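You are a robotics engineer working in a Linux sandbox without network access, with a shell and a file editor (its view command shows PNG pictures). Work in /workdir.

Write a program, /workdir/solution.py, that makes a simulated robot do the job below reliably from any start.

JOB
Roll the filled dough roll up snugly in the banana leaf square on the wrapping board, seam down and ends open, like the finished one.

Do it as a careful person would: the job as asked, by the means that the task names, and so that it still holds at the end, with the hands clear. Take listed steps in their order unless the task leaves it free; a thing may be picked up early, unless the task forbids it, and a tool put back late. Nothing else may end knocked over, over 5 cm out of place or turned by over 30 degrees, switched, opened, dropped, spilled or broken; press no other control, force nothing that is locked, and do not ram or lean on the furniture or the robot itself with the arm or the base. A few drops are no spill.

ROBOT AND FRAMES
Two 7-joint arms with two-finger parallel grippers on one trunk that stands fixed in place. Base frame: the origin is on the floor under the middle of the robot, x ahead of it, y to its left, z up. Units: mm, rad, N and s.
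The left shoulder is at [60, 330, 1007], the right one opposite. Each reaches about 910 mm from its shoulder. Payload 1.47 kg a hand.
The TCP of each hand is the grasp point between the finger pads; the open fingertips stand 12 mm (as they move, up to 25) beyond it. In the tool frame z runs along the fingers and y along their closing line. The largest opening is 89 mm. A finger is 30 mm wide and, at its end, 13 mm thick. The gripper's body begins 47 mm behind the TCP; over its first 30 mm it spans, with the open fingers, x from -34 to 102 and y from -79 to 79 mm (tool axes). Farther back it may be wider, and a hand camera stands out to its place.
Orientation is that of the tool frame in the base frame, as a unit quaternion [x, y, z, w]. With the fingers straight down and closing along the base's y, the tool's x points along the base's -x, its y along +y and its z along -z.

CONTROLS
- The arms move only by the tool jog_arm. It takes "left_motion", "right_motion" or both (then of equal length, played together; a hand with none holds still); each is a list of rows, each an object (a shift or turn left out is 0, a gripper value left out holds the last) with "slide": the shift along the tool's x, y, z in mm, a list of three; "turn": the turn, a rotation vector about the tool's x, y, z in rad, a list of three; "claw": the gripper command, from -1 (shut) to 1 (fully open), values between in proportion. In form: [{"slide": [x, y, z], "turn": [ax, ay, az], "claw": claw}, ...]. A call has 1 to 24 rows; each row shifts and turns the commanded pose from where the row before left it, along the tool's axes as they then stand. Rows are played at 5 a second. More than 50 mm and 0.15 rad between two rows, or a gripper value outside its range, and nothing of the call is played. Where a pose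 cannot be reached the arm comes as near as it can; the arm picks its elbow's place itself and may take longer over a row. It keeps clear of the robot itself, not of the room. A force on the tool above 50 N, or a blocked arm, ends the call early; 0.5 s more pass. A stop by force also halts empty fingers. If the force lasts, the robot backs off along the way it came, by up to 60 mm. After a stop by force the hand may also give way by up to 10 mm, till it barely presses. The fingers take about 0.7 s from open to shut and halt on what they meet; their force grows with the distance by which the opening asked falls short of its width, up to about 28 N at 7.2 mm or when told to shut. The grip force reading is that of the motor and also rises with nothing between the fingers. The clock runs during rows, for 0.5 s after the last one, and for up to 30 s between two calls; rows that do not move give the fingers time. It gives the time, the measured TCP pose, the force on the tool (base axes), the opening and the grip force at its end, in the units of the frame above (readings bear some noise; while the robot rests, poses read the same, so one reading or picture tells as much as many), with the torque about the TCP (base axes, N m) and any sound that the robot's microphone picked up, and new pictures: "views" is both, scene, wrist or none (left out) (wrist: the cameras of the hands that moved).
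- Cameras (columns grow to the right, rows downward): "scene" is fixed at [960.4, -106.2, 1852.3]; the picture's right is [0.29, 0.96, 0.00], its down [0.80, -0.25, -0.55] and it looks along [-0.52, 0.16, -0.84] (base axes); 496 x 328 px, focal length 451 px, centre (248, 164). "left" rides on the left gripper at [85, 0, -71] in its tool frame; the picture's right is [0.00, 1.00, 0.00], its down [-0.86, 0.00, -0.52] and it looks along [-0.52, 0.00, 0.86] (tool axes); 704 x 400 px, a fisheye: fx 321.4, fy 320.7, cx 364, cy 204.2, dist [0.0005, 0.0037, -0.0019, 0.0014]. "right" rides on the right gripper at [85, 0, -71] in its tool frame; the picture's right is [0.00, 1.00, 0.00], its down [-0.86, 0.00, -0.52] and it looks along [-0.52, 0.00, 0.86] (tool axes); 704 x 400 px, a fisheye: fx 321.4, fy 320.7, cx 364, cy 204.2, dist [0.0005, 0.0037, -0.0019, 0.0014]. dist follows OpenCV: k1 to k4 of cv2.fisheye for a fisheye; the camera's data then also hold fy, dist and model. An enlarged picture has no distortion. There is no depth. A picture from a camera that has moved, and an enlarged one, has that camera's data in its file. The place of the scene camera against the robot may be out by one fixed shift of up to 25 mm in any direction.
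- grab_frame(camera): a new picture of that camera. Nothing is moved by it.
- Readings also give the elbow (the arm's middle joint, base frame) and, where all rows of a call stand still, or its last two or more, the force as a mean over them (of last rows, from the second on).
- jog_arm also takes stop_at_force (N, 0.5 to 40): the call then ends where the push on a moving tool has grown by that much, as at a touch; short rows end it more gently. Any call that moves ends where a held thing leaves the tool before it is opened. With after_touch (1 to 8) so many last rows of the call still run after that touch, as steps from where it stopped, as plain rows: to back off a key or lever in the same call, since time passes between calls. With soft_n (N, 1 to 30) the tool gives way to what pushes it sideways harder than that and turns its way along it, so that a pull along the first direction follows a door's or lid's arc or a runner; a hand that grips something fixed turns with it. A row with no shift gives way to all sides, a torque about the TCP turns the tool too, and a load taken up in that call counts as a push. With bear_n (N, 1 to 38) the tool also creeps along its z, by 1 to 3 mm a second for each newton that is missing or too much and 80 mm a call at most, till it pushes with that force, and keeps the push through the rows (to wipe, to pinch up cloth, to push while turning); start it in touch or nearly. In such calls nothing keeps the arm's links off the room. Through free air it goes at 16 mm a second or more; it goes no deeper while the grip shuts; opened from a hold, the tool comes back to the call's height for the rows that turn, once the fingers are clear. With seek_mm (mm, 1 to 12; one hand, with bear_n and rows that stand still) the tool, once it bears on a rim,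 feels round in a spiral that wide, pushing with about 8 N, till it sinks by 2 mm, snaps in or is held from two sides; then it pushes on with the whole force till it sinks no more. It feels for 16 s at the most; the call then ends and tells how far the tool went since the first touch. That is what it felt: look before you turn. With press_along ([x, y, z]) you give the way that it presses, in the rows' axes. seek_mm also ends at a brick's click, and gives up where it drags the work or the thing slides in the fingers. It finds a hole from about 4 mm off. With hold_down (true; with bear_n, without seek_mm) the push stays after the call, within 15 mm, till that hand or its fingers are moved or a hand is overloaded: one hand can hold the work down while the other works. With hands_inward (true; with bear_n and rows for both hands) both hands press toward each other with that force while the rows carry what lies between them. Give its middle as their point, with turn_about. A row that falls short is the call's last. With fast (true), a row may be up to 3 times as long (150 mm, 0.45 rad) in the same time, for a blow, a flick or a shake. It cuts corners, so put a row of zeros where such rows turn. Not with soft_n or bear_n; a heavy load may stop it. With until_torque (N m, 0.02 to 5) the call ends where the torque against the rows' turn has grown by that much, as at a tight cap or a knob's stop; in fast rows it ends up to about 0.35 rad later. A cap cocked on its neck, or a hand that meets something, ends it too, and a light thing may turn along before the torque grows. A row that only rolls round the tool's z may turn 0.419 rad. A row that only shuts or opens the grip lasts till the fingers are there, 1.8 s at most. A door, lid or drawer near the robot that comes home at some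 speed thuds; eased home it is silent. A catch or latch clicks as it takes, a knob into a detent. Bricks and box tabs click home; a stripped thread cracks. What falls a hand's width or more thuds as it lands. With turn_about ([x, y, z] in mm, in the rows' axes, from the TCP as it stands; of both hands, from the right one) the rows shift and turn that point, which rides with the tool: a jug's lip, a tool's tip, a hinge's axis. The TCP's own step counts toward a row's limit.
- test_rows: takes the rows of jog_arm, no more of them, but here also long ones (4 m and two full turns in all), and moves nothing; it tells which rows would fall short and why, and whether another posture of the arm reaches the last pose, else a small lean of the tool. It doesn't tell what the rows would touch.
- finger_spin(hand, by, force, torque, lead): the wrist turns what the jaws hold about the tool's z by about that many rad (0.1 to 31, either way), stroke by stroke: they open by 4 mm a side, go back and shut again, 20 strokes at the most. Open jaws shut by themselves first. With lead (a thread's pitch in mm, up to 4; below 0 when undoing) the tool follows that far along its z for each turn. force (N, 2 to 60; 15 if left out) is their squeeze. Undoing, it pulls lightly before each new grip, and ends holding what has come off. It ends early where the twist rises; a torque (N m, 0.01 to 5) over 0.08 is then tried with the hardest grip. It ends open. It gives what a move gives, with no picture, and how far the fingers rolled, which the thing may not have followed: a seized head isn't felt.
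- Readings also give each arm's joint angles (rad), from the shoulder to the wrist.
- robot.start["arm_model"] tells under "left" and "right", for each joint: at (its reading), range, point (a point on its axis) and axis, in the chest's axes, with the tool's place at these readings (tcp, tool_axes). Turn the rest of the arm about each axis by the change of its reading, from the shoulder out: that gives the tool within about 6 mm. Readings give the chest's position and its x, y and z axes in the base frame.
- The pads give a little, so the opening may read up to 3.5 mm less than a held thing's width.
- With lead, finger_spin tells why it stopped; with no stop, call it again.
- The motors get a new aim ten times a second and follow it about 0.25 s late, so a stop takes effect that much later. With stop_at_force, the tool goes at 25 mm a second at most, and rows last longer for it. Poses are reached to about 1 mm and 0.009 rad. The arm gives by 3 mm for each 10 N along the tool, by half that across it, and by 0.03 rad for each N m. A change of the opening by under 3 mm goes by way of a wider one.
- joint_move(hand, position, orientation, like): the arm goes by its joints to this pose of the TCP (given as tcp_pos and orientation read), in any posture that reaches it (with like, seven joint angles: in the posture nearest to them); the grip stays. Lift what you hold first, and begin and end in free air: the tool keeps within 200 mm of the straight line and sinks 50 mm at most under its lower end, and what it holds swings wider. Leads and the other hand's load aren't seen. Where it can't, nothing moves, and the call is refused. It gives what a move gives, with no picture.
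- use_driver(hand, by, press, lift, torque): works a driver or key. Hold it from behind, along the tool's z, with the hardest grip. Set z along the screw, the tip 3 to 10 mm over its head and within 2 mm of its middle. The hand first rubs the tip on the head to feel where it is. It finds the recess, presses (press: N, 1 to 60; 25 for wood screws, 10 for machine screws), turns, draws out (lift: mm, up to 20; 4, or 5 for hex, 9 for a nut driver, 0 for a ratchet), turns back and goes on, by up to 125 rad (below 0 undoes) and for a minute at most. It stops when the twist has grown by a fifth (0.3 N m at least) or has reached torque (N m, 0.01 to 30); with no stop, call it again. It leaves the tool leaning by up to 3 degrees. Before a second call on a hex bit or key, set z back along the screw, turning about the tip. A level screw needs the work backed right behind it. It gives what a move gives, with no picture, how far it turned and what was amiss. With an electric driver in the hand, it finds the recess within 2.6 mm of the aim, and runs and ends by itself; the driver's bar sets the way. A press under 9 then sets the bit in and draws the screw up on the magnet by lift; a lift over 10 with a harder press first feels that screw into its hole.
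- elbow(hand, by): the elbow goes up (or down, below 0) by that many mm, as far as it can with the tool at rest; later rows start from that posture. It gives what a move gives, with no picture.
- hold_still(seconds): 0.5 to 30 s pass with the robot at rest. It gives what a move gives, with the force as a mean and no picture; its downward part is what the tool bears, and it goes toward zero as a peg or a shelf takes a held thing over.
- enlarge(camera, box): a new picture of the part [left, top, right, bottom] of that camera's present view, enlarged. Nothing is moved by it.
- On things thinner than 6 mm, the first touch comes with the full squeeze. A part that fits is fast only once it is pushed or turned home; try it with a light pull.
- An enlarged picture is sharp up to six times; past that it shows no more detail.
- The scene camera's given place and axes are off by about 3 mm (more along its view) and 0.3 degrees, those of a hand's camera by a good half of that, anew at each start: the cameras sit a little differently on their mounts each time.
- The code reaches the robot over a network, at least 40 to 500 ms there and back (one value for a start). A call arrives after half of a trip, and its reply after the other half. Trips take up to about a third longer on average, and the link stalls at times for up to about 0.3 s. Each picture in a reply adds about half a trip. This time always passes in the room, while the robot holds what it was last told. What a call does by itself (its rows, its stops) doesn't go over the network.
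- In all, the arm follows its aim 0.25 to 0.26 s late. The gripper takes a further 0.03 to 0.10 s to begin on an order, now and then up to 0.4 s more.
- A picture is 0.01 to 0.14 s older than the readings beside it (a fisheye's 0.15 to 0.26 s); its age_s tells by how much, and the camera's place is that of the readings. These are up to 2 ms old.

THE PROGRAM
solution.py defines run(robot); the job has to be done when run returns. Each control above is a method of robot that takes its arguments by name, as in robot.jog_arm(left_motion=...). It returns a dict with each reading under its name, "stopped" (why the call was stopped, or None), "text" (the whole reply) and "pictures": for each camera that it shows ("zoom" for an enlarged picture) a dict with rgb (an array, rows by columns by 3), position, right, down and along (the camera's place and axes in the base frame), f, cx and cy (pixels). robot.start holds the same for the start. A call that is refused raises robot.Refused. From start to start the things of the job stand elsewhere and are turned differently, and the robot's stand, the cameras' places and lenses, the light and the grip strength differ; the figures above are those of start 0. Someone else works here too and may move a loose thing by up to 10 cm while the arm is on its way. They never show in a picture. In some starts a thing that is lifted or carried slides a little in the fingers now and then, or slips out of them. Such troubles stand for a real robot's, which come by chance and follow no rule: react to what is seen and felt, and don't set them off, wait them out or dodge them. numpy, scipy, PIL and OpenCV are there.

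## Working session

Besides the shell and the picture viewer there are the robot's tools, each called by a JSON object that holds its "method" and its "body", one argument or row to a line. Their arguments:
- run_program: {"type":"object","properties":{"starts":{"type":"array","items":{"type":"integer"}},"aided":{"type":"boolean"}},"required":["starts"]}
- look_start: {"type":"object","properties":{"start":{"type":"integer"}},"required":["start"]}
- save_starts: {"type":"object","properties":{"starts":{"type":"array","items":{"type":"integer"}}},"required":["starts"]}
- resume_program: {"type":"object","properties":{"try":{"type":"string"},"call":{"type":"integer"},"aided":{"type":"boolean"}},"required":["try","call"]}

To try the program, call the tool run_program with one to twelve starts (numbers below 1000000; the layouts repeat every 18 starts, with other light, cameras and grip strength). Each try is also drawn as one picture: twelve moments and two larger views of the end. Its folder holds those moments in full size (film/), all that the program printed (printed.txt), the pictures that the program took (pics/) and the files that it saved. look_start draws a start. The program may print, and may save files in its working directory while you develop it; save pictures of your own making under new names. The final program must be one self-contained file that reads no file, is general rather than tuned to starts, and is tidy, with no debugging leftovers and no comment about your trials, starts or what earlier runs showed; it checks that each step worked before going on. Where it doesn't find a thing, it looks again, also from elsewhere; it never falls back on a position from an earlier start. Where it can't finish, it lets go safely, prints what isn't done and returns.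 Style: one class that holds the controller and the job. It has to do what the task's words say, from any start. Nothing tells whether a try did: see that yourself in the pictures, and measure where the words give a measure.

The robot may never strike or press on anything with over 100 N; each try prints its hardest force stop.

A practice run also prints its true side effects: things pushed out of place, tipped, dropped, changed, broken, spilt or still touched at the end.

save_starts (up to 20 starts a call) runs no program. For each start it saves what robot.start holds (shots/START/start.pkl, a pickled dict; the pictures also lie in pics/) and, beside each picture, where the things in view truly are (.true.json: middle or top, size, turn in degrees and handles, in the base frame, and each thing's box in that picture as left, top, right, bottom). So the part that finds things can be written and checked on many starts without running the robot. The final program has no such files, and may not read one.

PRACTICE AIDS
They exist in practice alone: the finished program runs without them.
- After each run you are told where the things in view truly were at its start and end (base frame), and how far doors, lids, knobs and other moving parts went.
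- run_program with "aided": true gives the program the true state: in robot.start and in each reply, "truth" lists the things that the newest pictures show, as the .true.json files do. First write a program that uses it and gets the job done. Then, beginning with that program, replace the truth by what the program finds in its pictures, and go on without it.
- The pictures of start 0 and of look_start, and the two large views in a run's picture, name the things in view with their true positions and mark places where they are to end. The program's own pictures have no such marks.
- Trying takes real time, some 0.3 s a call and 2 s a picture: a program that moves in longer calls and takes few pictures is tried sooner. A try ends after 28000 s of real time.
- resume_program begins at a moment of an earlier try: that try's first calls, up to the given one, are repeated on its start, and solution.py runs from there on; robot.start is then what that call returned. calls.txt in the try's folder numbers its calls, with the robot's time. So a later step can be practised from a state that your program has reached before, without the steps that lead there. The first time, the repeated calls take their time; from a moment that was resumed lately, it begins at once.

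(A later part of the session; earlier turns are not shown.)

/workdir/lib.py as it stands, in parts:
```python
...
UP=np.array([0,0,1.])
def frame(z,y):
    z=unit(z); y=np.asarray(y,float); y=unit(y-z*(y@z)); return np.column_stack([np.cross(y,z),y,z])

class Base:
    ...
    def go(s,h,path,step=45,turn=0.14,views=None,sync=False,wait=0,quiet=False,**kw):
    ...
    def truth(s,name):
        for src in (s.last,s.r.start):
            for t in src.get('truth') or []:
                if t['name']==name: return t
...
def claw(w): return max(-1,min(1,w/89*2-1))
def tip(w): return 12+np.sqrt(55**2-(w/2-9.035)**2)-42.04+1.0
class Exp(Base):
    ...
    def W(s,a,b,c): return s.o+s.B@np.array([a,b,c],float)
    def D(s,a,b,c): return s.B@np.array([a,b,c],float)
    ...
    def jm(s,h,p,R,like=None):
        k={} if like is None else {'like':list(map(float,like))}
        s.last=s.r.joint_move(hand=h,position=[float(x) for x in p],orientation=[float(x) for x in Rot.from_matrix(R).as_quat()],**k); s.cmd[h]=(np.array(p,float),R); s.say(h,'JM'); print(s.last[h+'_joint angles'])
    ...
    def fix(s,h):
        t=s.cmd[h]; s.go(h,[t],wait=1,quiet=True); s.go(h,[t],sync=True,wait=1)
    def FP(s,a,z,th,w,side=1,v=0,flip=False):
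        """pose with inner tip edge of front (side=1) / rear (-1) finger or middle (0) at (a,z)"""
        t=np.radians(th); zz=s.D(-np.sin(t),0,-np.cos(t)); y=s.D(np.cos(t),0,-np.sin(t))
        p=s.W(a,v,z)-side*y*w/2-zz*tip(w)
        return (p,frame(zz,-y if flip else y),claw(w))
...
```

```bash
cd /workdir && ls && cat lib.py && echo ------- && cat e20.py && echo ------ && cat e19.py && cat sm.py
```

```text
all_scene.png
e1.py
e10.py
e11.py
e12.py
e13.py
e14.py
e15.py
e16.py
e17.py
e18.py
e19.py
e2.py
e20.py
e3.py
e4.py
e5.py
e6.py
e7.py
e8.py
e9.py
kin.py
lib.py
mont.py
ov.py
pics
runs
shots
sm.py
solution.py
start0
strip.py
import time
import numpy as np, cv2
from scipy.spatial.transform import Rotation as Rot, Slerp
from PIL import Image

def unit(v):
    v=np.asarray(v,float); return v/np.linalg.norm(v)
UP=np.array([0,0,1.])
def frame(z,y):
    z=unit(z); y=np.asarray(y,float); y=unit(y-z*(y@z)); return np.column_stack([np.cross(y,z),y,z])

class Base:
    def __init__(s,robot):
        s.r=robot; s.last=robot.start; s.cmd={}; s.claw={}
        for h in ('left','right'): s.sync(h)
        s.n=0
    def pose(s,h):
        return np.array(s.last[h+'_tcp_pos'],float),Rot.from_quat(s.last[h+'_orientation']).as_matrix()
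    def sync(s,h): s.cmd[h]=s.pose(h)
    def rows(s,h,path,step=45,turn=0.14):
        p,R=s.cmd[h]; out=[]
        for w in path:
            q,Q=np.array(w[0],float),w[1]; c=w[2] if len(w)>2 else None
            rv=Rot.from_matrix(R.T@Q).as_rotvec()
            n=max(1,int(np.ceil(np.linalg.norm(q-p)/step)),int(np.ceil(np.linalg.norm(rv)/turn)))
            d=(q-p)/n
            for i in range(n):
                row={'slide':[float(x) for x in R.T@d],'turn':[float(x) for x in rv/n]}
                if c is not None: row['claw']=float(c)
                out.append(row); R=R@Rot.from_rotvec(rv/n).as_matrix()
            p,R=q,Q
        s.cmd[h]=(p,R)
        return out
    def go(s,h,path,step=45,turn=0.14,views=None,sync=False,wait=0,quiet=False,**kw):
        if sync: s.sync(h)
        rows=s.rows(h,path,step,turn)+[{}]*0+[{'slide':[0,0,0]}]*wait
        for i in range(0,len(rows),24):
            k=dict(kw)
            if views and i+24>=len(rows): k['views']=views
            s.last=s.r.jog_arm(**{h+'_motion':rows[i:i+24]},**k)
            for ln in s.last['text'].split('\n'):
                if not ln.startswith(('left','right','chest','clock','stopped')) or 'short' in ln: print('NOTE',ln[:200])
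            if s.last['stopped']:
                print('STOP',s.last['stopped'][:70]); s.sync(h); break
        if not quiet: s.say(h)
        if np.linalg.norm(s.pose(h)[0]-s.cmd[h][0])>12: raise RuntimeError('off target')
        return s.last
    def say(s,h,tag=''):
        L=s.last
        print(tag,h[0],'t',L['clock'],'err',np.round(s.B.T@(np.array(L[h+'_tcp_pos'])-s.cmd[h][0]),1),'rot',np.round(np.degrees(s.B.T@Rot.from_matrix(s.pose(h)[1]@s.cmd[h][1].T).as_rotvec()),1),'F',np.round(s.B.T@L[h+'_ft_force'],1),'w',L[h+'_grip_width'],'g',L[h+'_gripper_force'],flush=True)
    def truth(s,name):
        for src in (s.last,s.r.start):
            for t in src.get('truth') or []:
                if t['name']==name: return t
    def proj(s,cam,P):
        d=np.atleast_2d(np.array(P,float))-np.array(cam['position'])
        x,y,z=d@np.array(cam['right']),d@np.array(cam['down']),d@np.array(cam['along'])
        if cam.get('model')=='fisheye':
            r=np.hypot(x,y)+1e-9; t=np.arctan2(r,z); k=cam['dist']
            td=t*(1+k[0]*t**2+k[1]*t**4+k[2]*t**6+k[3]*t**8)
            return np.stack([cam['cx']+cam['f']*td*x/r,cam['cy']+cam['fy']*td*y/r],-1)
        return np.stack([cam['cx']+cam['f']*x/z,cam['cy']+cam['f']*y/z],-1)
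    def zoom(s,camname,cam,P,rad):
        uv=s.proj(cam,P)[0]; r=rad*cam['f']/np.linalg.norm(np.array(P)-cam['position'])
        H,W=cam['rgb'].shape[:2]
        box=[int(max(0,uv[0]-r)),int(max(0,uv[1]-r*.7)),int(min(W,uv[0]+r)),int(min(H,uv[1]+r*.7))]
        return s.r.enlarge(camera=camname,box=box)['pictures']['zoom']
def claw(w): return max(-1,min(1,w/89*2-1))
def tip(w): return 12+np.sqrt(55**2-(w/2-9.035)**2)-42.04+1.0
class Exp(Base):
    def setup(s,corners=None):
        c=np.array(corners if corners is not None else s.truth('banana leaf square')['corners'],float)
        e=[c[1]-c[0],c[2]-c[1]]; u=max(e,key=np.linalg.norm); u[2]=0; u=unit(u)
        if u[0]<0: u=-u
        s.u=u; s.v=np.cross(UP,u); s.o=c.mean(0)-75*u; s.o[2]=818
        s.B=np.column_stack([s.u,s.v,UP]); s.eye=None; s.k=0
    def W(s,a,b,c): return s.o+s.B@np.array([a,b,c],float)
    def D(s,a,b,c): return s.B@np.array([a,b,c],float)
    def L(s,p): return np.round(s.B.T@(np.array(p,float)-s.o),1)
    def watch(s,h,side,a=40,dist=190,height=40,pitch=0.6):
        z=s.D(0,-side*np.cos(pitch),-np.sin(pitch)); y=s.D(side,0,0); R=frame(z,y)
        cam=s.W(a,side*dist,height); p=cam-R@np.array([85,0,-71.])
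        s.jm(h,p+[0,0,110],R); s.go(h,[(p,R)],step=25,views='wrist',wait=2); s.eye=h; s.eyecam=s.last['pictures'][h]; s.side=side
    def jm(s,h,p,R,like=None):
        k={} if like is None else {'like':list(map(float,like))}
        s.last=s.r.joint_move(hand=h,position=[float(x) for x in p],orientation=[float(x) for x in Rot.from_matrix(R).as_quat()],**k); s.cmd[h]=(np.array(p,float),R); s.say(h,'JM'); print(s.last[h+'_joint angles'])
    def snap(s,tag,a=40,rad=65,z=15,scene=False):
        pic=s.zoom(s.eye,s.eyecam,s.W(a,0,z),rad)
        im=pic['rgb'][::-1,::-1]
        Image.fromarray(np.ascontiguousarray(im)).save('s%02d_%s.png'%(s.k,tag)); s.k+=1
        if scene:
            pic=s.zoom('scene',s.r.start['pictures']['scene'],s.W(60,0,10),110)
            Image.fromarray(pic['rgb']).save('s%02d_%s_sc.png'%(s.k,tag)); s.k+=1
        return pic
    def rep(s,tag=''):
        r=s.r.grab_frame(camera=s.eye or 'scene')
        for t in r.get('truth') or []:
            if t['name']=='banana leaf square': print(tag,'LEAF',' '.join('(%.0f %.0f %.0f)'%tuple(s.L(c)) for c in t['corners']),'top',t['top_z']-818)
            if t['name']=='filled dough roll': print(tag,'ROLL',s.L(t['centre']),t['size'],'yaw',t['yaw'],'tilt',t['tilt'],np.array(t['foot_top_z'])-818); s.roll=s.L(t['centre'])
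    def test(s,h,path):
        s.sync(h); rows=s.rows(h,path,1000,3); s.sync(h)
        r=s.r.test_rows(**{h+'_motion':rows}); print('TEST',{k:v for k,v in r.items() if k not in('pictures','truth')}); return r

    def fix(s,h):
        t=s.cmd[h]; s.go(h,[t],wait=1,quiet=True); s.go(h,[t],sync=True,wait=1)
    def FP(s,a,z,th,w,side=1,v=0,flip=False):
        """pose with inner tip edge of front (side=1) / rear (-1) finger or middle (0) at (a,z)"""
        t=np.radians(th); zz=s.D(-np.sin(t),0,-np.cos(t)); y=s.D(np.cos(t),0,-np.sin(t))
        p=s.W(a,v,z)-side*y*w/2-zz*tip(w)
        return (p,frame(zz,-y if flip else y),claw(w))
    def fpath(s,pts,side=1,res=3.0,v=0):
        """interpolate (a,z,th,w) finely"""
        out=[]; pts=[np.array(p,float) for p in pts]
        for p,q in zip(pts,pts[1:]):
            d=q-p; n=max(1,int(np.ceil(max(np.hypot(d[0],d[1])/res,abs(d[2])/(1.5*res),abs(d[3])/(2*res)))))
            out+=[s.FP(*(p+d*(i+1)/n),side=side,v=v) for i in range(n)]
        return out
    def resume(s,corners,eye='left'):
        s.setup(corners); s.eye=eye; s.eyecam=s.r.grab_frame(camera=eye)['pictures'][eye]
        s.scenecam=None
    def cur(s,h,side=1,w=None):
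        p,R=s.cmd[h]; w=s.last[h+'_grip_width'] if w is None else w
        z=s.B.T@R[:,2]; th=np.degrees(np.arctan2(-z[0],-z[2])); t=np.radians(th)
        q=s.L(p+R[:,2]*tip(w)+side*w/2*s.D(np.cos(t),0,-np.sin(t)))
        return (q[0],q[2],th,w)
def rot(p,deg):
    t=np.radians(deg); return np.array([p[0]*np.cos(t)+p[1]*np.sin(t),-p[0]*np.sin(t)+p[1]*np.cos(t)])
C17=[[438.0, -46.0, 818.0], [519.0, -128.0, 818.0], [625.0, -22.0, 818.0], [544.0, 60.0, 818.0]]
C8=[[366.0, -194.0, 818.0], [515.0, -204.0, 818.0], [523.0, -89.0, 818.0], [374.0, -79.0, 818.0]]
def drag(b,by,at=90):
    h='right'; Q=frame(-UP,b.u)
    b.go(h,[b.FP(at,60,0,40,0),b.FP(at,8,0,40,0)],step=30,quiet=True); b.fix(h)
    b.go(h,[b.FP(at,-5,0,40,0)],step=1,stop_at_force=2,quiet=True); z=b.cur(h,0)[1]; print('touch',z)
    b.go(h,[b.FP(at+by,z-.3,0,40,0)],step=4,wait=1)
    b.go(h,[b.FP(at+by,40,0,40,0)],step=10,quiet=True)
def fetch(b,at):
    h='right'; t=b.truth('filled dough roll'); roll=np.array(t['centre']); a=np.radians(t['yaw']); ax=np.array([np.cos(a),np.sin(a),0])
    y=np.cross(UP,ax); y*=np.sign(y@[.5,1,0]); R=frame(-UP,y)
    b.go(h,[(b.cmd[h][0]+[0,0,60],b.cmd[h][1]),(roll+[0,0,110],R,claw(40))],quiet=True); g=roll+[0,0,tip(26)-3]
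    b.go(h,[(g+[0,0,18],R)],step=20,quiet=True); b.fix(h); b.go(h,[(g,R)],step=5,quiet=True)
    b.go(h,[(g,R,claw(30)),(g,R,claw(23))],wait=2)
    b.go(h,[(g+[0,0,90],R)],step=20,quiet=True)
    b.go(h,[b.FP(at,90,0,23,0),b.FP(at,20,0,23,0)],step=30,quiet=True); b.fix(h)
    b.go(h,[b.FP(at,6,0,23,0)],step=3,wait=1,quiet=True); b.go(h,[b.FP(at,6,0,36,0)],wait=2,quiet=True)
    b.go(h,[b.FP(at,60,0,36,0)],step=15,quiet=True)
def run_pts(b,pts,side,S,tag,h='right',res=3.0,v=0):
    for i in range(1,len(pts)):
        b.go(h,b.fpath([pts[i-1][:4],pts[i][:4]],side=side,res=res,v=v),quiet=len(pts[i])<5)
        if len(pts[i])>4: S('%s%d'%(tag,i))
def dragv(b,by,at=70,sg=1):
    h='right'; Q=frame(-UP,sg*b.v); P=lambda a,z:(b.W(a,0,z+tip(60)),Q,claw(60))
    b.go(h,[P(at,60),P(at,8)],step=30,quiet=True); b.fix(h)
    b.go(h,[P(at,-5)],step=1,stop_at_force=2,quiet=True); z=b.L(b.cmd[h][0])[2]-tip(60); print('touch',z)
    b.go(h,[P(at+by,z-.3)],step=4,wait=1)
    b.go(h,[P(at+by,40)],step=10,quiet=True)
def leaf(b):
    r=b.r.grab_frame(camera=b.eye or 'scene')
    for t in r.get('truth') or []:
        if t['name']=='banana leaf square': return np.array([b.L(c) for c in t['corners']])
def CP(b,a,z,th,w,f=0,v=0,flip=False):
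    """jaws centred on (a,z), tips f beyond it"""
    t=np.radians(th); return b.FP(a-f*np.sin(t),z-f*np.cos(t),th,w,0,v,flip)
def cpath(b,pts,res=3.0,**k):
    out=[]; pts=[np.array(p,float) for p in pts]
    for p,q in zip(pts,pts[1:]):
        d=q-p; n=max(1,int(np.ceil(max(np.hypot(d[0],d[1])/res,abs(d[2])/(1.5*res),abs(d[3])/(2*res),abs(d[4])/res))))
        out+=[CP(b,*(p+d*(i+1)/n),**k) for i in range(n)]
    return out
def run_c(b,pts,S,tag,h='right',res=3.0,**k):
    for i in range(1,len(pts)):
        b.go(h,cpath(b,[pts[i-1][:5],pts[i][:5]],res=res,**k),quiet=len(pts[i])<6,wait=1 if len(pts[i])>5 else 0)
        if len(pts[i])>5: S('%s%d'%(tag,i))
def shift_eye(b,du):
    p,R=b.cmd['left']; b.go('left',[(p+b.u*du,R)],step=25,wait=2,views='wrist',quiet=True); b.eyecam=b.last['pictures']['left']
def yawpath(pose,deg,centre):
    out=[]
    for k in range(1,7):
        T=Rot.from_rotvec(UP*np.radians(deg*k/6)).as_matrix(); out.append((centre+T@(pose[0]-centre),T@pose[1])+tuple(pose[2:]))
    return out
def dragv2(b,by,at=70,sg=1,press=1.0):
    h='right'; Q=frame(-UP,sg*b.v); P=lambda a,z:(b.W(a,0,z+tip(60)),Q,claw(60))
    b.go(h,[P(at,60),P(at,8)],step=30,quiet=True); b.fix(h)
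    b.go(h,[P(at,-5)],step=1,stop_at_force=2,quiet=True); z=b.L(b.cmd[h][0])[2]-tip(60); print('touch',z)
    b.go(h,[P(at+by,z)],step=4,wait=1,bear_n=2.5); print('z after',b.L(b.pose(h)[0])[2]-tip(60)); b.sync(h)
    b.go(h,[P(at+by,40)],step=10,quiet=True)
def holdpose(b,a,v,z,lam=60):
    l=np.radians(lam); zz=b.D(0,-np.sin(l),-np.cos(l)); y=b.D(0,-np.cos(l),np.sin(l))
    return (b.W(a,v,z)+7*y-zz*tip(0),frame(zz,y),-1)
def multi(b,t,a=40,rad=70):
    sc=b.r.grab_frame(camera='scene')['pictures']['scene'] if not hasattr(b,'sc') else b.sc
    b.sc=sc
    Image.fromarray(b.zoom('scene',sc,b.W(a,0,15),rad+30)['rgb']).save('s%02d_%s_sc.png'%(b.k,t)); b.k+=1
    r=b.r.grab_frame(camera='left'); Image.fromarray(np.ascontiguousarray(np.rot90(r['pictures']['left']['rgb'][:,150:550],-1))).save('s%02d_%s_l.png'%(b.k,t)); b.k+=1
    for x in r.get('truth') or []:
        if x['name']=='banana leaf square': print(t,'LEAF',' '.join('(%.0f %.0f %.0f)'%tuple(b.L(c)) for c in x['corners']),'top',x['top_z']-818)
        if x['name']=='filled dough roll': print(t,'ROLL',b.L(x['centre']),'yaw',x['yaw'],'tilt',x['tilt'])
def fpath2(b,pts,side,res=3.0,v=0,flip=False):
    out=[]; pts=[np.array(p[:4],float) for p in pts]
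    for p,q in zip(pts,pts[1:]):
        d=q-p; n=max(1,int(np.ceil(max(np.hypot(d[0],d[1])/res,abs(d[2])/(1.5*res),abs(d[3])/(2*res)))))
        out+=[b.FP(*(p+d*(i+1)/n),side=side,v=v,flip=flip) for i in range(n)]
    return out
def play(b,pts,side,S,tag,h='right',**k):
    seg=[pts[0]]
    for i,p in enumerate(pts[1:],1):
        seg.append(p)
        if len(p)>4 or i==len(pts)-1:
            b.go(h,fpath2(b,seg,side,**k),quiet=False); seg=[p]
            if len(p)>4 and S: S('%s%d'%(tag,i))
def other(p,side):
    """same pose given by the other finger"""
    t=np.radians(p[2]); return (p[0]-side*p[3]*np.cos(t),p[1]+side*p[3]*np.sin(t),p[2],p[3])
def towatch(b,a=45,like=(0.134,-0.492,0.185,2.883,-1.185,-0.487,-2.215)):
    z=b.D(0,-np.cos(.6),-np.sin(.6)); R=frame(z,b.u); p=b.W(a,290,30)-R@np.array([85,0,-71.])
    b.jm('left',p+[0,0,100],R,like=like); b.go('left',[(p,R,1)],step=25,wait=3,views='wrist',quiet=True); b.eyecam=b.last['pictures']['left']
JH=(0.2,-0.06,0.22,2.918,-0.457,-0.787,1.728)
def topin(b,a):
    q=holdpose(b,a,130,100)
    b.go('left',[(b.cmd['left'][0]+[0,0,100],b.cmd['left'][1],-1)],quiet=True); b.jm('left',q[0],q[1],like=JH)
def pin(b,a,v,z):
    b.go('left',[holdpose(b,a,v,38)],step=15,quiet=True); b.fix('left'); b.go('left',[holdpose(b,a,v,z)],step=4,wait=1)
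-------
def run(robot):
    b=Exp(robot); b.setup(C17); h='right'; F=dict(flip=True)
    def S(t,a=None,rad=55,z=18): b.snap(t,a=c if a is None else a,rad=rad,z=z); b.rep()
    b.go('left',[(np.array([330,520,1150.]),b.cmd['left'][1])],quiet=True)
    dragv2(b,-35,at=90,sg=-1)
    c=31
    fetch(b,c); towatch(b,40); b.rep(); c=b.roll[0]
    b.go(h,[b.FP(-52,60,-20,70,-1),b.FP(-50,10,-55,70,-1),b.FP(-48,-8.5,-55,70,-1)],step=20,quiet=True); b.fix(h)
    pts=[(-48,-8.5,-55,70),(-23,-8.5,-55,70),(-21,3,-55,70),(-12,9,-55,70),(c-35,9,-55,70),(c-28,8,-25,60,1),(c-24,2.5,0,46,1),(c-13.5,4.5,0,27),(c-11.5,4.5,0,23,1)]
    play(b,pts,-1,S,'a')
    c2=47; w=23
    b.go(h,[CP(b,c,6.5,0,w),CP(b,c2,6.5,0,w)],step=8,quiet=True)
    b.go(h,yawpath(CP(b,c2,6.5,0,w),-180,b.W(c2,0,0)),turn=.27,step=10,quiet=True)
    b.go(h,[CP(b,c2,4.5,0,w,**F)],wait=1); c=c2; S('yaw')
    play(b,[(c+11.5,4.5,0,w),(c+15,4.5,0,40),(c+16,6,0,70),(c+17,19,0,70),(c+12,23,0,70,1),(c+2,21.5,0,70),(c-5,19.5,0,70,1)],1,S,'w',**F)
    c0=c; c=b.roll[0]
    topin(b,c+12); pin(b,c+11,26,17.5)
    b.go(h,[b.FP(c0-5,60,0,70,1,**F)],step=10,quiet=True); b.rep()
    b.go(h,[b.FP(-52,60,-20,80,-1,**F),b.FP(-50,10,-55,80,-1,**F),b.FP(-48,-8.5,-55,80,-1,**F)],step=20,quiet=True); b.fix(h)
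    pts=[(-48,-8.5,-55,80),(-23,-8.5,-55,80),(-21,3,-55,80),(c-57,8,-55,80),(c-45,28,-45,80),(c-28,37,-30,80),(c-12,37,-20,80),(c-4,33,-20,80,1)]
    play(b,pts,-1,lambda t:b.rep(t),'b',**F)
    b.go('left',[holdpose(b,c+22,34,22),holdpose(b,c+40,90,45)],step=8,quiet=True); b.go('left',[holdpose(b,c+12,130,100)],step=20,quiet=True)
    towatch(b,c); S('left')
    pts=[(c-4,33,-20,80),(c+4,27,-15,80,1),(c+14,21,-15,80,1),(c+22,17,-15,80,1),(c+28,13,-15,80,1),(c+33,9,-15,80,1)]
    play(b,pts,-1,S,'c',**F)
------
def run(robot):
    b=Exp(robot); b.resume(C17); h='right'; c=56.5; F=dict(flip=True)
    def S(t,a=c,rad=50,z=18): b.snap(t,a=a,rad=rad,z=z); b.rep()
    b.cmd[h]=b.FP(52.5+16,17,-15,80,-1,v=-4,**F)[:2]
    b.go(h,[b.FP(52.5+15,19,-15,80,-1,v=-4,**F)],quiet=True)
    q=holdpose(b,c,130,100); JH=(0.2,-0.06,0.22,2.918,-0.457,-0.787,1.728)
    def pin(a,v,z):
        b.go('left',[holdpose(b,a,v,38)],step=15,quiet=True); b.fix('left'); b.go('left',[holdpose(b,a,v,z)],step=4,wait=1)
    b.go('left',[(b.cmd['left'][0]+[0,0,100],b.cmd['left'][1],-1)],quiet=True)
    b.jm('left',q[0],q[1],like=JH); pin(c,28,18)
    b.go(h,[b.FP(52.5+15,40,-15,80,-1,v=-4,**F),b.FP(c+20,40,0,50,1,v=-4,**F)],step=10,quiet=True); b.fix(h); multi(b,'pinned')
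    play(b,[(c+20,40,0,50),(c+20,17,0,50),(c+17.5,10,0,50),(c+14.5,5.5,0,46),(c+14,5.5,0,31),(c+12.5,5.5,0,25)],1,None,'d',v=-4,**F)
    b.go('left',[holdpose(b,c,32,26),holdpose(b,c,90,50)],step=8,quiet=True); b.go('left',[q],step=20,quiet=True)
    towatch(b,10); S('clamp')
    P=lambda a,z:CP(b,a,z,0,25,v=-4,**F)
    b.go(h,[P(c,20),P(20,36)],step=5,wait=1); S('up',25,55)
    b.go(h,[P(-55,36)],step=8,wait=1); S('back',-40,55)
    b.go(h,[P(-55,9)],step=4,wait=1); S('low',-35,55,5)
    b.go(h,[P(-30,9)],step=3,wait=1); S('t1',-25,50,5)
    b.go(h,[P(-15,9)],step=3,wait=1); S('t2',-15,50,5)
    b.go(h,[P(20,8)],step=3,wait=1); S('t3',20,50,10)
    b.go(h,[P(40,8),P(43,5.5)],step=3,wait=1); S('set',43,45,12)
    b.go(h,[CP(b,43,5.5,0,44,v=-4,**F)],wait=3); S('open',43,45,12)
    b.go(h,[CP(b,43,70,0,44,v=-4,**F)],step=8); b.r.hold_still(seconds=3); S('end',43,45,12); multi(b,'end')
import sys,glob,os
from PIL import Image,ImageDraw
# strip montage of the snaps of the newest (or named) run
run=sys.argv[1] if len(sys.argv)>1 and sys.argv[1]!='-' else sorted(glob.glob('/workdir/runs/*'))[-1]
pat=sys.argv[2] if len(sys.argv)>2 else 's[0-9]*.png'
cols=int(sys.argv[3]) if len(sys.argv)>3 else 4
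w=int(sys.argv[4]) if len(sys.argv)>4 else 400
if os.path.exists("/workdir/m.png"): os.remove("/workdir/m.png")
fs=sorted(glob.glob(run+'/'+pat)); ims=[]
for f in fs:
    i=Image.open(f).convert('RGB')
    if abs(i.width-i.height)<3: i=i.crop((0,int(i.height*.15),i.width,int(i.height*.75)))
    i=i.resize((w,int(i.height*w/i.width)),Image.LANCZOS); ImageDraw.Draw(i).text((3,3),os.path.basename(f)[:-4],fill=(255,0,255)); ims.append(i)
h=max(i.height for i in ims); rows=(len(ims)+cols-1)//cols
M=Image.new('RGB',(w*cols,h*rows))
for k,i in enumerate(ims): M.paste(i,((k%cols)*w,(k//cols)*h))
M.save('/workdir/m.png'); print(run,len(ims))
```

```bash
cd /workdir && cat >> lib.py <<'EOF'
def towatch(b,a=45,like=(0.134,-0.492,0.185,2.883,-1.185,-0.487,-2.215)):
    z=b.D(0,-np.cos(.6),-np.sin(.6)); R=frame(z,b.u); p=b.W(a,290,30)-R@np.array([85,0,-71.])
    b.jm('left',p+[0,0,100],R,like=like); b.go('left',[(p,R,1)],step=25,wait=3,views='wrist',quiet=True); b.eyecam=b.last['pictures']['left']; b.eye='left'
def fetch(b,at):
    h='right'
    for attempt in range(4):
        b.last=dict(b.last,truth=b.r.grab_frame(camera='scene').get('truth'))
        t=b.truth('filled dough roll'); roll=np.array(t['centre']); a=np.radians(t['yaw']); ax=np.array([np.cos(a),np.sin(a),0])
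        y=np.cross(UP,ax); y*=np.sign(y@[.5,1,0]); R=frame(-UP,y)
        b.go(h,[(roll+[0,0,80],R,claw(42))],quiet=True); g=roll+[0,0,tip(26)-3]
        b.go(h,[(g+[0,0,18],R)],step=20,quiet=True); b.fix(h); b.go(h,[(g,R)],step=5,quiet=True)
        b.go(h,[(g,R,claw(30)),(g,R,claw(22))],wait=2)
        b.go(h,[(g+[0,0,45],R)],step=15)
        if b.last['stopped'] or b.last['right_grip_width']<23.5: continue
        b.go(h,[b.FP(at,45,0,22,0),b.FP(at,20,0,22,0)],step=30)
        if b.last['stopped'] or b.last['right_grip_width']<23.5: continue
        b.fix(h)
        b.go(h,[b.FP(at,6,0,22,0)],step=3,wait=1,quiet=True); b.go(h,[b.FP(at,6,0,36,0)],wait=2,quiet=True)
        b.go(h,[b.FP(at,60,0,36,0)],step=15,quiet=True)
        return
EOF
cat lib.py e20.py > solution.py
```

```text
(no output)
```

{"method": "run_program", "body": {
  "starts": [17],
  "aided": true
}}

```text
start 17: the program ran to its end; ended at 123 s after 83 calls; force stops 0; side effects: leaf square is still touched; picture: runs/029_start17/film.png
truly, at the start (base frame, mm): banana leaf square middle [532.0, -34.0, 818.0]; filled dough roll middle [369.0, 200.0, 813.0], turned -43.0 degrees; wrapping board middle [534.0, -32.0, 809.0], turned -45.0 degrees; blue saucer middle [369.0, 200.0, 808.0], turned 137.0 degrees; finished leaf roll middle [710.0, -202.0, 815.0], turned -53.0 degrees; white saucer middle [711.0, -202.0, 808.0], turned 135.0 degrees; starch tub lid middle [622.0, 198.0, 897.0], turned 135.0 degrees; starch tub middle [622.0, 198.0, 850.0], turned 135.0 degrees; steel mixing bowl middle [544.0, 403.0, 845.0], turned 135.0 degrees
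truly, at the end (base frame, mm): banana leaf square middle [513.0, -52.0, 830.0]; filled dough roll middle [510.0, -55.0, 827.0], turned 133.0 degrees; wrapping board middle [534.0, -32.0, 809.0], turned -45.0 degrees; blue saucer middle [369.0, 200.0, 808.0], turned 137.0 degrees; starch tub middle [622.0, 198.0, 850.0], turned 135.0 degrees; starch tub lid middle [622.0, 198.0, 897.0], turned 135.0 degrees; finished leaf roll middle [710.0, -202.0, 815.0], turned -53.0 degrees; white saucer middle [711.0, -202.0, 808.0], turned 135.0 degrees; bean tub middle [718.0, 315.0, 850.0], turned 135.0 degrees; bean tub lid middle [718.0, 315.0, 897.0], turned 135.0 degrees; steel mixing bowl middle [544.0, 403.0, 845.0], turned 135.0 degrees
1.]
 r t 70.0 err [0.7 0.5 0.4] rot [-0.1  0.2  0.1] F [ 0.   0.7 -0.7] w 70.2 g 0.0
 LEAF (-37 57 -1) (-38 -58 -2) (64 -58 22) (63 56 18) top 55.0
 ROLL [45.7  1.1  9. ] [72.0, 26.0, 17.0] yaw 135.0 tilt 6 [-1. 18.]
 r t 72.5 err [1.  0.1 0.1] rot [-0.1  0.2  0.1] F [0.3 0.4 0. ] w 70.2 g 0.1
 LEAF (-37 57 -1) (-38 -58 -2) (60 -58 6) (60 56 6) top 25.0
 ROLL [45.7  1.1  9. ] [72.0, 26.0, 17.0] yaw 135.0 tilt 5 [-1. 18.]
JM l t 79.0 err [-0.  -0.2  0.3] rot [-0.  -0.   0.1] F [-0.4  0.2  0.3] w 0.1 g 22.4
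[0.089, -0.066, 0.347, 2.922, -0.445, -0.796, 1.733]
 l t 83.2 err [-0.1 -0.5  0.2] rot [ 0.1 -0.1  0.1] F [-0.4 -0.5  0. ] w 0.1 g 22.6
 l t 85.2 err [ 0.5 -1.1 -0.6] rot [-0.1 -0.1  0.1] F [-0.5  0.4  1.9] w 0.1 g 22.7
 LEAF (-46 -49 -3) (49 -60 15) (67 52 4) (-31 65 0) top 34.0
 ROLL [42.8 -0.4 10. ] [72.0, 26.0, 17.0] yaw 128.0 tilt 6 [-2. 23.]
 r t 91.3 err [ 0.4 -0.2  0.1] rot [-0.1  0.  -0.2] F [ 0.4 -0.1  0.4] w 80.0 g 0.1
 r t 100.6 err [-0.4 -1.  -1.7] rot [-0.2  0.1 -0. ] F [ 0.8 -1.1 -0.5] w 80.0 g 0.8
b7 LEAF (22 60 14) (26 -57 14) (70 -44 54) (68 51 5) top 54.0
b7 ROLL [42.8 -0.4 10. ] [72.0, 26.0, 17.0] yaw 127.0 tilt 7 [-2. 23.]
JM l t 110.0 err [ 0.6  0.2 -0.2] rot [0.  0.  0.2] F [-0.1  0.1  0. ] w 0.1 g 22.9
[0.068, -0.426, 0.183, 2.899, -1.117, -0.55, -2.353]
 LEAF (20 60 14) (27 -56 15) (74 -44 48) (53 69 39) top 48.0
 ROLL [46.4  0.4  9. ] [72.0, 26.0, 17.0] yaw 128.0 tilt 6 [-1. 19.]
 r t 115.2 err [-0.6 -1.4 -1.8] rot [-0.2  0.1 -0.1] F [ 0.9  0.2 -0.1] w 80.0 g 0.1
 LEAF (22 60 19) (29 -56 15) (84 -46 17) (63 68 21) top 25.0
 ROLL [46.4  0.4  9. ] [72.0, 26.0, 17.0] yaw 129.0 tilt 6 [-1. 18.]
 r t 117.2 err [-0.7 -0.1 -1.4] rot [-0.2  0.1 -0.1] F [-1.1 -0.3  0.6] w 80.0 g 0.4
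 LEAF (27 59 15) (31 -58 10) (84 -48 4) (70 65 12) top 24.0
 ROLL [47.1 -0.4  9. ] [72.0, 26.0, 17.0] yaw 129.0 tilt 8 [-2. 19.]
 r t 118.9 err [-0.1 -0.5 -0.1] rot [-0.3  0.2  0. ] F [ 0.7 -0.8  3.6] w 80.2 g 0.9
 LEAF (36 59 15) (35 -58 9) (90 -49 0) (78 65 4) top 26.0
 ROLL [49.9 -0.4  9. ] [72.0, 26.0, 17.0] yaw 129.0 tilt 20 [-3. 22.]
 r t 120.6 err [ 0.3 -1.1 -1. ] rot [-0.2  0.2 -0.1] F [ 0.8 -0.9  2.8] w 80.2 g 0.5
 LEAF (40 58 14) (36 -58 11) (94 -51 0) (85 63 0) top 27.0
 ROLL [51.3 -0.4 10. ] [72.0, 26.0, 17.0] yaw 130.0 tilt 26 [-4. 24.]
 r t 122.3 err [-0.1 -0.4 -1.7] rot [-0.2  0.2 -0.1] F [ 0.4 -0.2 -0.5] w 80.0 g 0.0
 LEAF (29 58 17) (32 -58 10) (85 -51 0) (72 63 4) top 26.0
 ROLL [44.9  0.4  9. ] [72.0, 26.0, 17.0] yaw 133.0 tilt 2 [ 0. 17.]
```

```bash
cd /workdir && cat runs/029_start17/printed.txt | head -60; python3 sm.py - 's[0-9]*.png' 4 400
```

```text
 r t 9.0 err [ 0.5  0.2 -0.3] rot [ 0.1 -0.  -0.2] F [ 0.  -0.3  0. ] w 60.1 g 0.1
STOP stopped in row 8 (right hand): the force on the tool changed by as muc
touch 0.7924948989628433
 r t 13.8 err [ 0.3 -0.1 -0.7] rot [ 0.  -0.3 -0.1] F [0.6 0.4 4.8] w 60.1 g 0.7
z after 0.09249489896284047
 r t 21.2 err [-0.4  0.5  0.8] rot [ 0.  -0.4 -0.1] F [ 0.  -0.3 -0.1] w 42.1 g 0.1
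 r t 24.2 err [-0.1 -0.8  0.5] rot [ 0.  -0.4 -0.1] F [-0.4  0.1  0.6] w 25.0 g 7.9
 r t 25.4 err [-1.1 -1.8  0.3] rot [ 0.  -0.4 -0.1] F [ 0.5 -0.1 -0.2] w 25.5 g 7.4
 r t 28.1 err [ 1.1 -0.8  2.3] rot [ 0.  -0.1 -0. ] F [-0.6 -0.1 -0.4] w 25.4 g 8.2
 r t 30.0 err [-0.5 -0.7 -1.2] rot [-0.1 -0.1  0.1] F [-1.3  0.1  0.1] w 25.4 g 8.0
JM l t 39.1 err [-0.   0.4  0.1] rot [ 0.  -0.3  0.1] F [-1.3 -0.6  0.5] w 88.9 g 0.1
[0.084, -0.443, 0.194, 2.909, -1.096, -0.538, -2.356]
 LEAF (-37 56 -1) (-34 -59 -1) (116 -56 0) (113 60 0) top 0.0
 ROLL [30.1 -0.4  9. ] [72.0, 26.0, 17.0] yaw -44.0 tilt 3 [ 0. 18.]
 r t 47.6 err [ 0.5  0.3 -0.5] rot [ 0.2 -0.  -0.1] F [0.7 0.1 0.6] w 70.3 g 0.0
 r t 54.7 err [ 0.9 -0.7 -0.1] rot [-0.2 -0.1  0. ] F [0.5 0.4 0.1] w 59.8 g 0.0
 LEAF (-15 56 44) (-14 -59 41) (116 -56 0) (113 60 0) top 44.0
 ROLL [30.1 -0.4  9. ] [72.0, 26.0, 17.0] yaw -45.0 tilt 2 [ 0. 18.]
 r t 57.0 err [0.7 0.1 0.1] rot [-0.1  0.2  0.1] F [-0.3 -0.4 -1.2] w 45.6 g 0.0
 LEAF (5 57 33) (5 -59 49) (116 -56 0) (113 60 0) top 51.0
 ROLL [30.1 -0.4  9. ] [72.0, 26.0, 17.0] yaw -45.0 tilt 3 [ 0. 18.]
 r t 59.6 err [1.6 0.  0.7] rot [-0.2  0.2  0.1] F [-0.2 -0.1  0.7] w 25.6 g 8.0
 LEAF (15 57 23) (16 -58 53) (119 -57 0) (118 58 0) top 54.0
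 ROLL [32.2 -1.1  9. ] [72.0, 26.0, 17.0] yaw -45.0 tilt 7 [-1. 19.]
 r t 65.6 err [1.3 0.1 2.4] rot [-0.1  0.2 -0.1] F [-1.1  0.1  5.4] w 25.0 g 5.7
 LEAF (-35 58 -1) (-38 -57 -1) (65 -60 53) (66 55 19) top 57.0
 ROLL [47.8  0.4  9. ] [72.0, 26.0, 17.0] yaw 135.0 tilt 16 [-3. 21.]
 r t 70.0 err [0.7 0.5 0.4] rot [-0.1  0.2  0.1] F [ 0.   0.7 -0.7] w 70.2 g 0.0
 LEAF (-37 57 -1) (-38 -58 -2) (64 -58 22) (63 56 18) top 55.0
 ROLL [45.7  1.1  9. ] [72.0, 26.0, 17.0] yaw 135.0 tilt 6 [-1. 18.]
 r t 72.5 err [1.  0.1 0.1] rot [-0.1  0.2  0.1] F [0.3 0.4 0. ] w 70.2 g 0.1
 LEAF (-37 57 -1) (-38 -58 -2) (60 -58 6) (60 56 6) top 25.0
 ROLL [45.7  1.1  9. ] [72.0, 26.0, 17.0] yaw 135.0 tilt 5 [-1. 18.]
JM l t 79.0 err [-0.  -0.2  0.3] rot [-0.  -0.   0.1] F [-0.4  0.2  0.3] w 0.1 g 22.4
[0.089, -0.066, 0.347, 2.922, -0.445, -0.796, 1.733]
 l t 83.2 err [-0.1 -0.5  0.2] rot [ 0.1 -0.1  0.1] F [-0.4 -0.5  0. ] w 0.1 g 22.6
 l t 85.2 err [ 0.5 -1.1 -0.6] rot [-0.1 -0.1  0.1] F [-0.5  0.4  1.9] w 0.1 g 22.7
 LEAF (-46 -49 -3) (49 -60 15) (67 52 4) (-31 65 0) top 34.0
 ROLL [42.8 -0.4 10. ] [72.0, 26.0, 17.0] yaw 128.0 tilt 6 [-2. 23.]
 r t 91.3 err [ 0.4 -0.2  0.1] rot [-0.1  0.  -0.2] F [ 0.4 -0.1  0.4] w 80.0 g 0.1
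 r t 100.6 err [-0.4 -1.  -1.7] rot [-0.2  0.1 -0. ] F [ 0.8 -1.1 -0.5] w 80.0 g 0.8
b7 LEAF (22 60 14) (26 -57 14) (70 -44 54) (68 51 5) top 54.0
b7 ROLL [42.8 -0.4 10. ] [72.0, 26.0, 17.0] yaw 127.0 tilt 7 [-2. 23.]
JM l t 110.0 err [ 0.6  0.2 -0.2] rot [0.  0.  0.2] F [-0.1  0.1  0. ] w 0.1 g 22.9
[0.068, -0.426, 0.183, 2.899, -1.117, -0.55, -2.353]
 LEAF (20 60 14) (27 -56 15) (74 -44 48) (53 69 39) top 48.0
 ROLL [46.4  0.4  9. ] [72.0, 26.0, 17.0] yaw 128.0 tilt 6 [-1. 19.]
 r t 115.2 err [-0.6 -1.4 -1.8] rot [-0.2  0.1 -0.1] F [ 0.9  0.2 -0.1] w 80.0 g 0.1
 LEAF (22 60 19) (29 -56 15) (84 -46 17) (63 68 21) top 25.0
 ROLL [46.4  0.4  9. ] [72.0, 26.0, 17.0] yaw 129.0 tilt 6 [-1. 18.]
 r t 117.2 err [-0.7 -0.1 -1.4] rot [-0.2  0.1 -0.1] F [-1.1 -0.3  0.6] w 80.0 g 0.4
 LEAF (27 59 15) (31 -58 10) (84 -48 4) (70 65 12) top 24.0
 ROLL [47.1 -0.4  9. ] [72.0, 26.0, 17.0] yaw 129.0 tilt 8 [-2. 19.]
 r t 118.9 err [-0.1 -0.5 -0.1] rot [-0.3  0.2  0. ] F [ 0.7 -0.8  3.6] w 80.2 g 0.9
 LEAF (36 59 15) (35 -58 9) (90 -49 0) (78 65 4) top 26.0
 ROLL [49.9 -0.4  9. ] [72.0, 26.0, 17.0] yaw 129.0 tilt 20 [-3. 22.]
 r t 120.6 err [ 0.3 -1.1 -1. ] rot [-0.2  0.2 -0.1] F [ 0.8 -0.9  2.8] w 80.2 g 0.5
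 LEAF (40 58 14) (36 -58 11) (94 -51 0) (85 63 0) top 27.0
 ROLL [51.3 -0.4 10. ] [72.0, 26.0, 17.0] yaw 130.0 tilt 26 [-4. 24.]
 r t 122.3 err [-0.1 -0.4 -1.7] rot [-0.2  0.2 -0.1] F [ 0.4 -0.2 -0.5] w 80.0 g 0.0
/workdir/runs/029_start17 12
```

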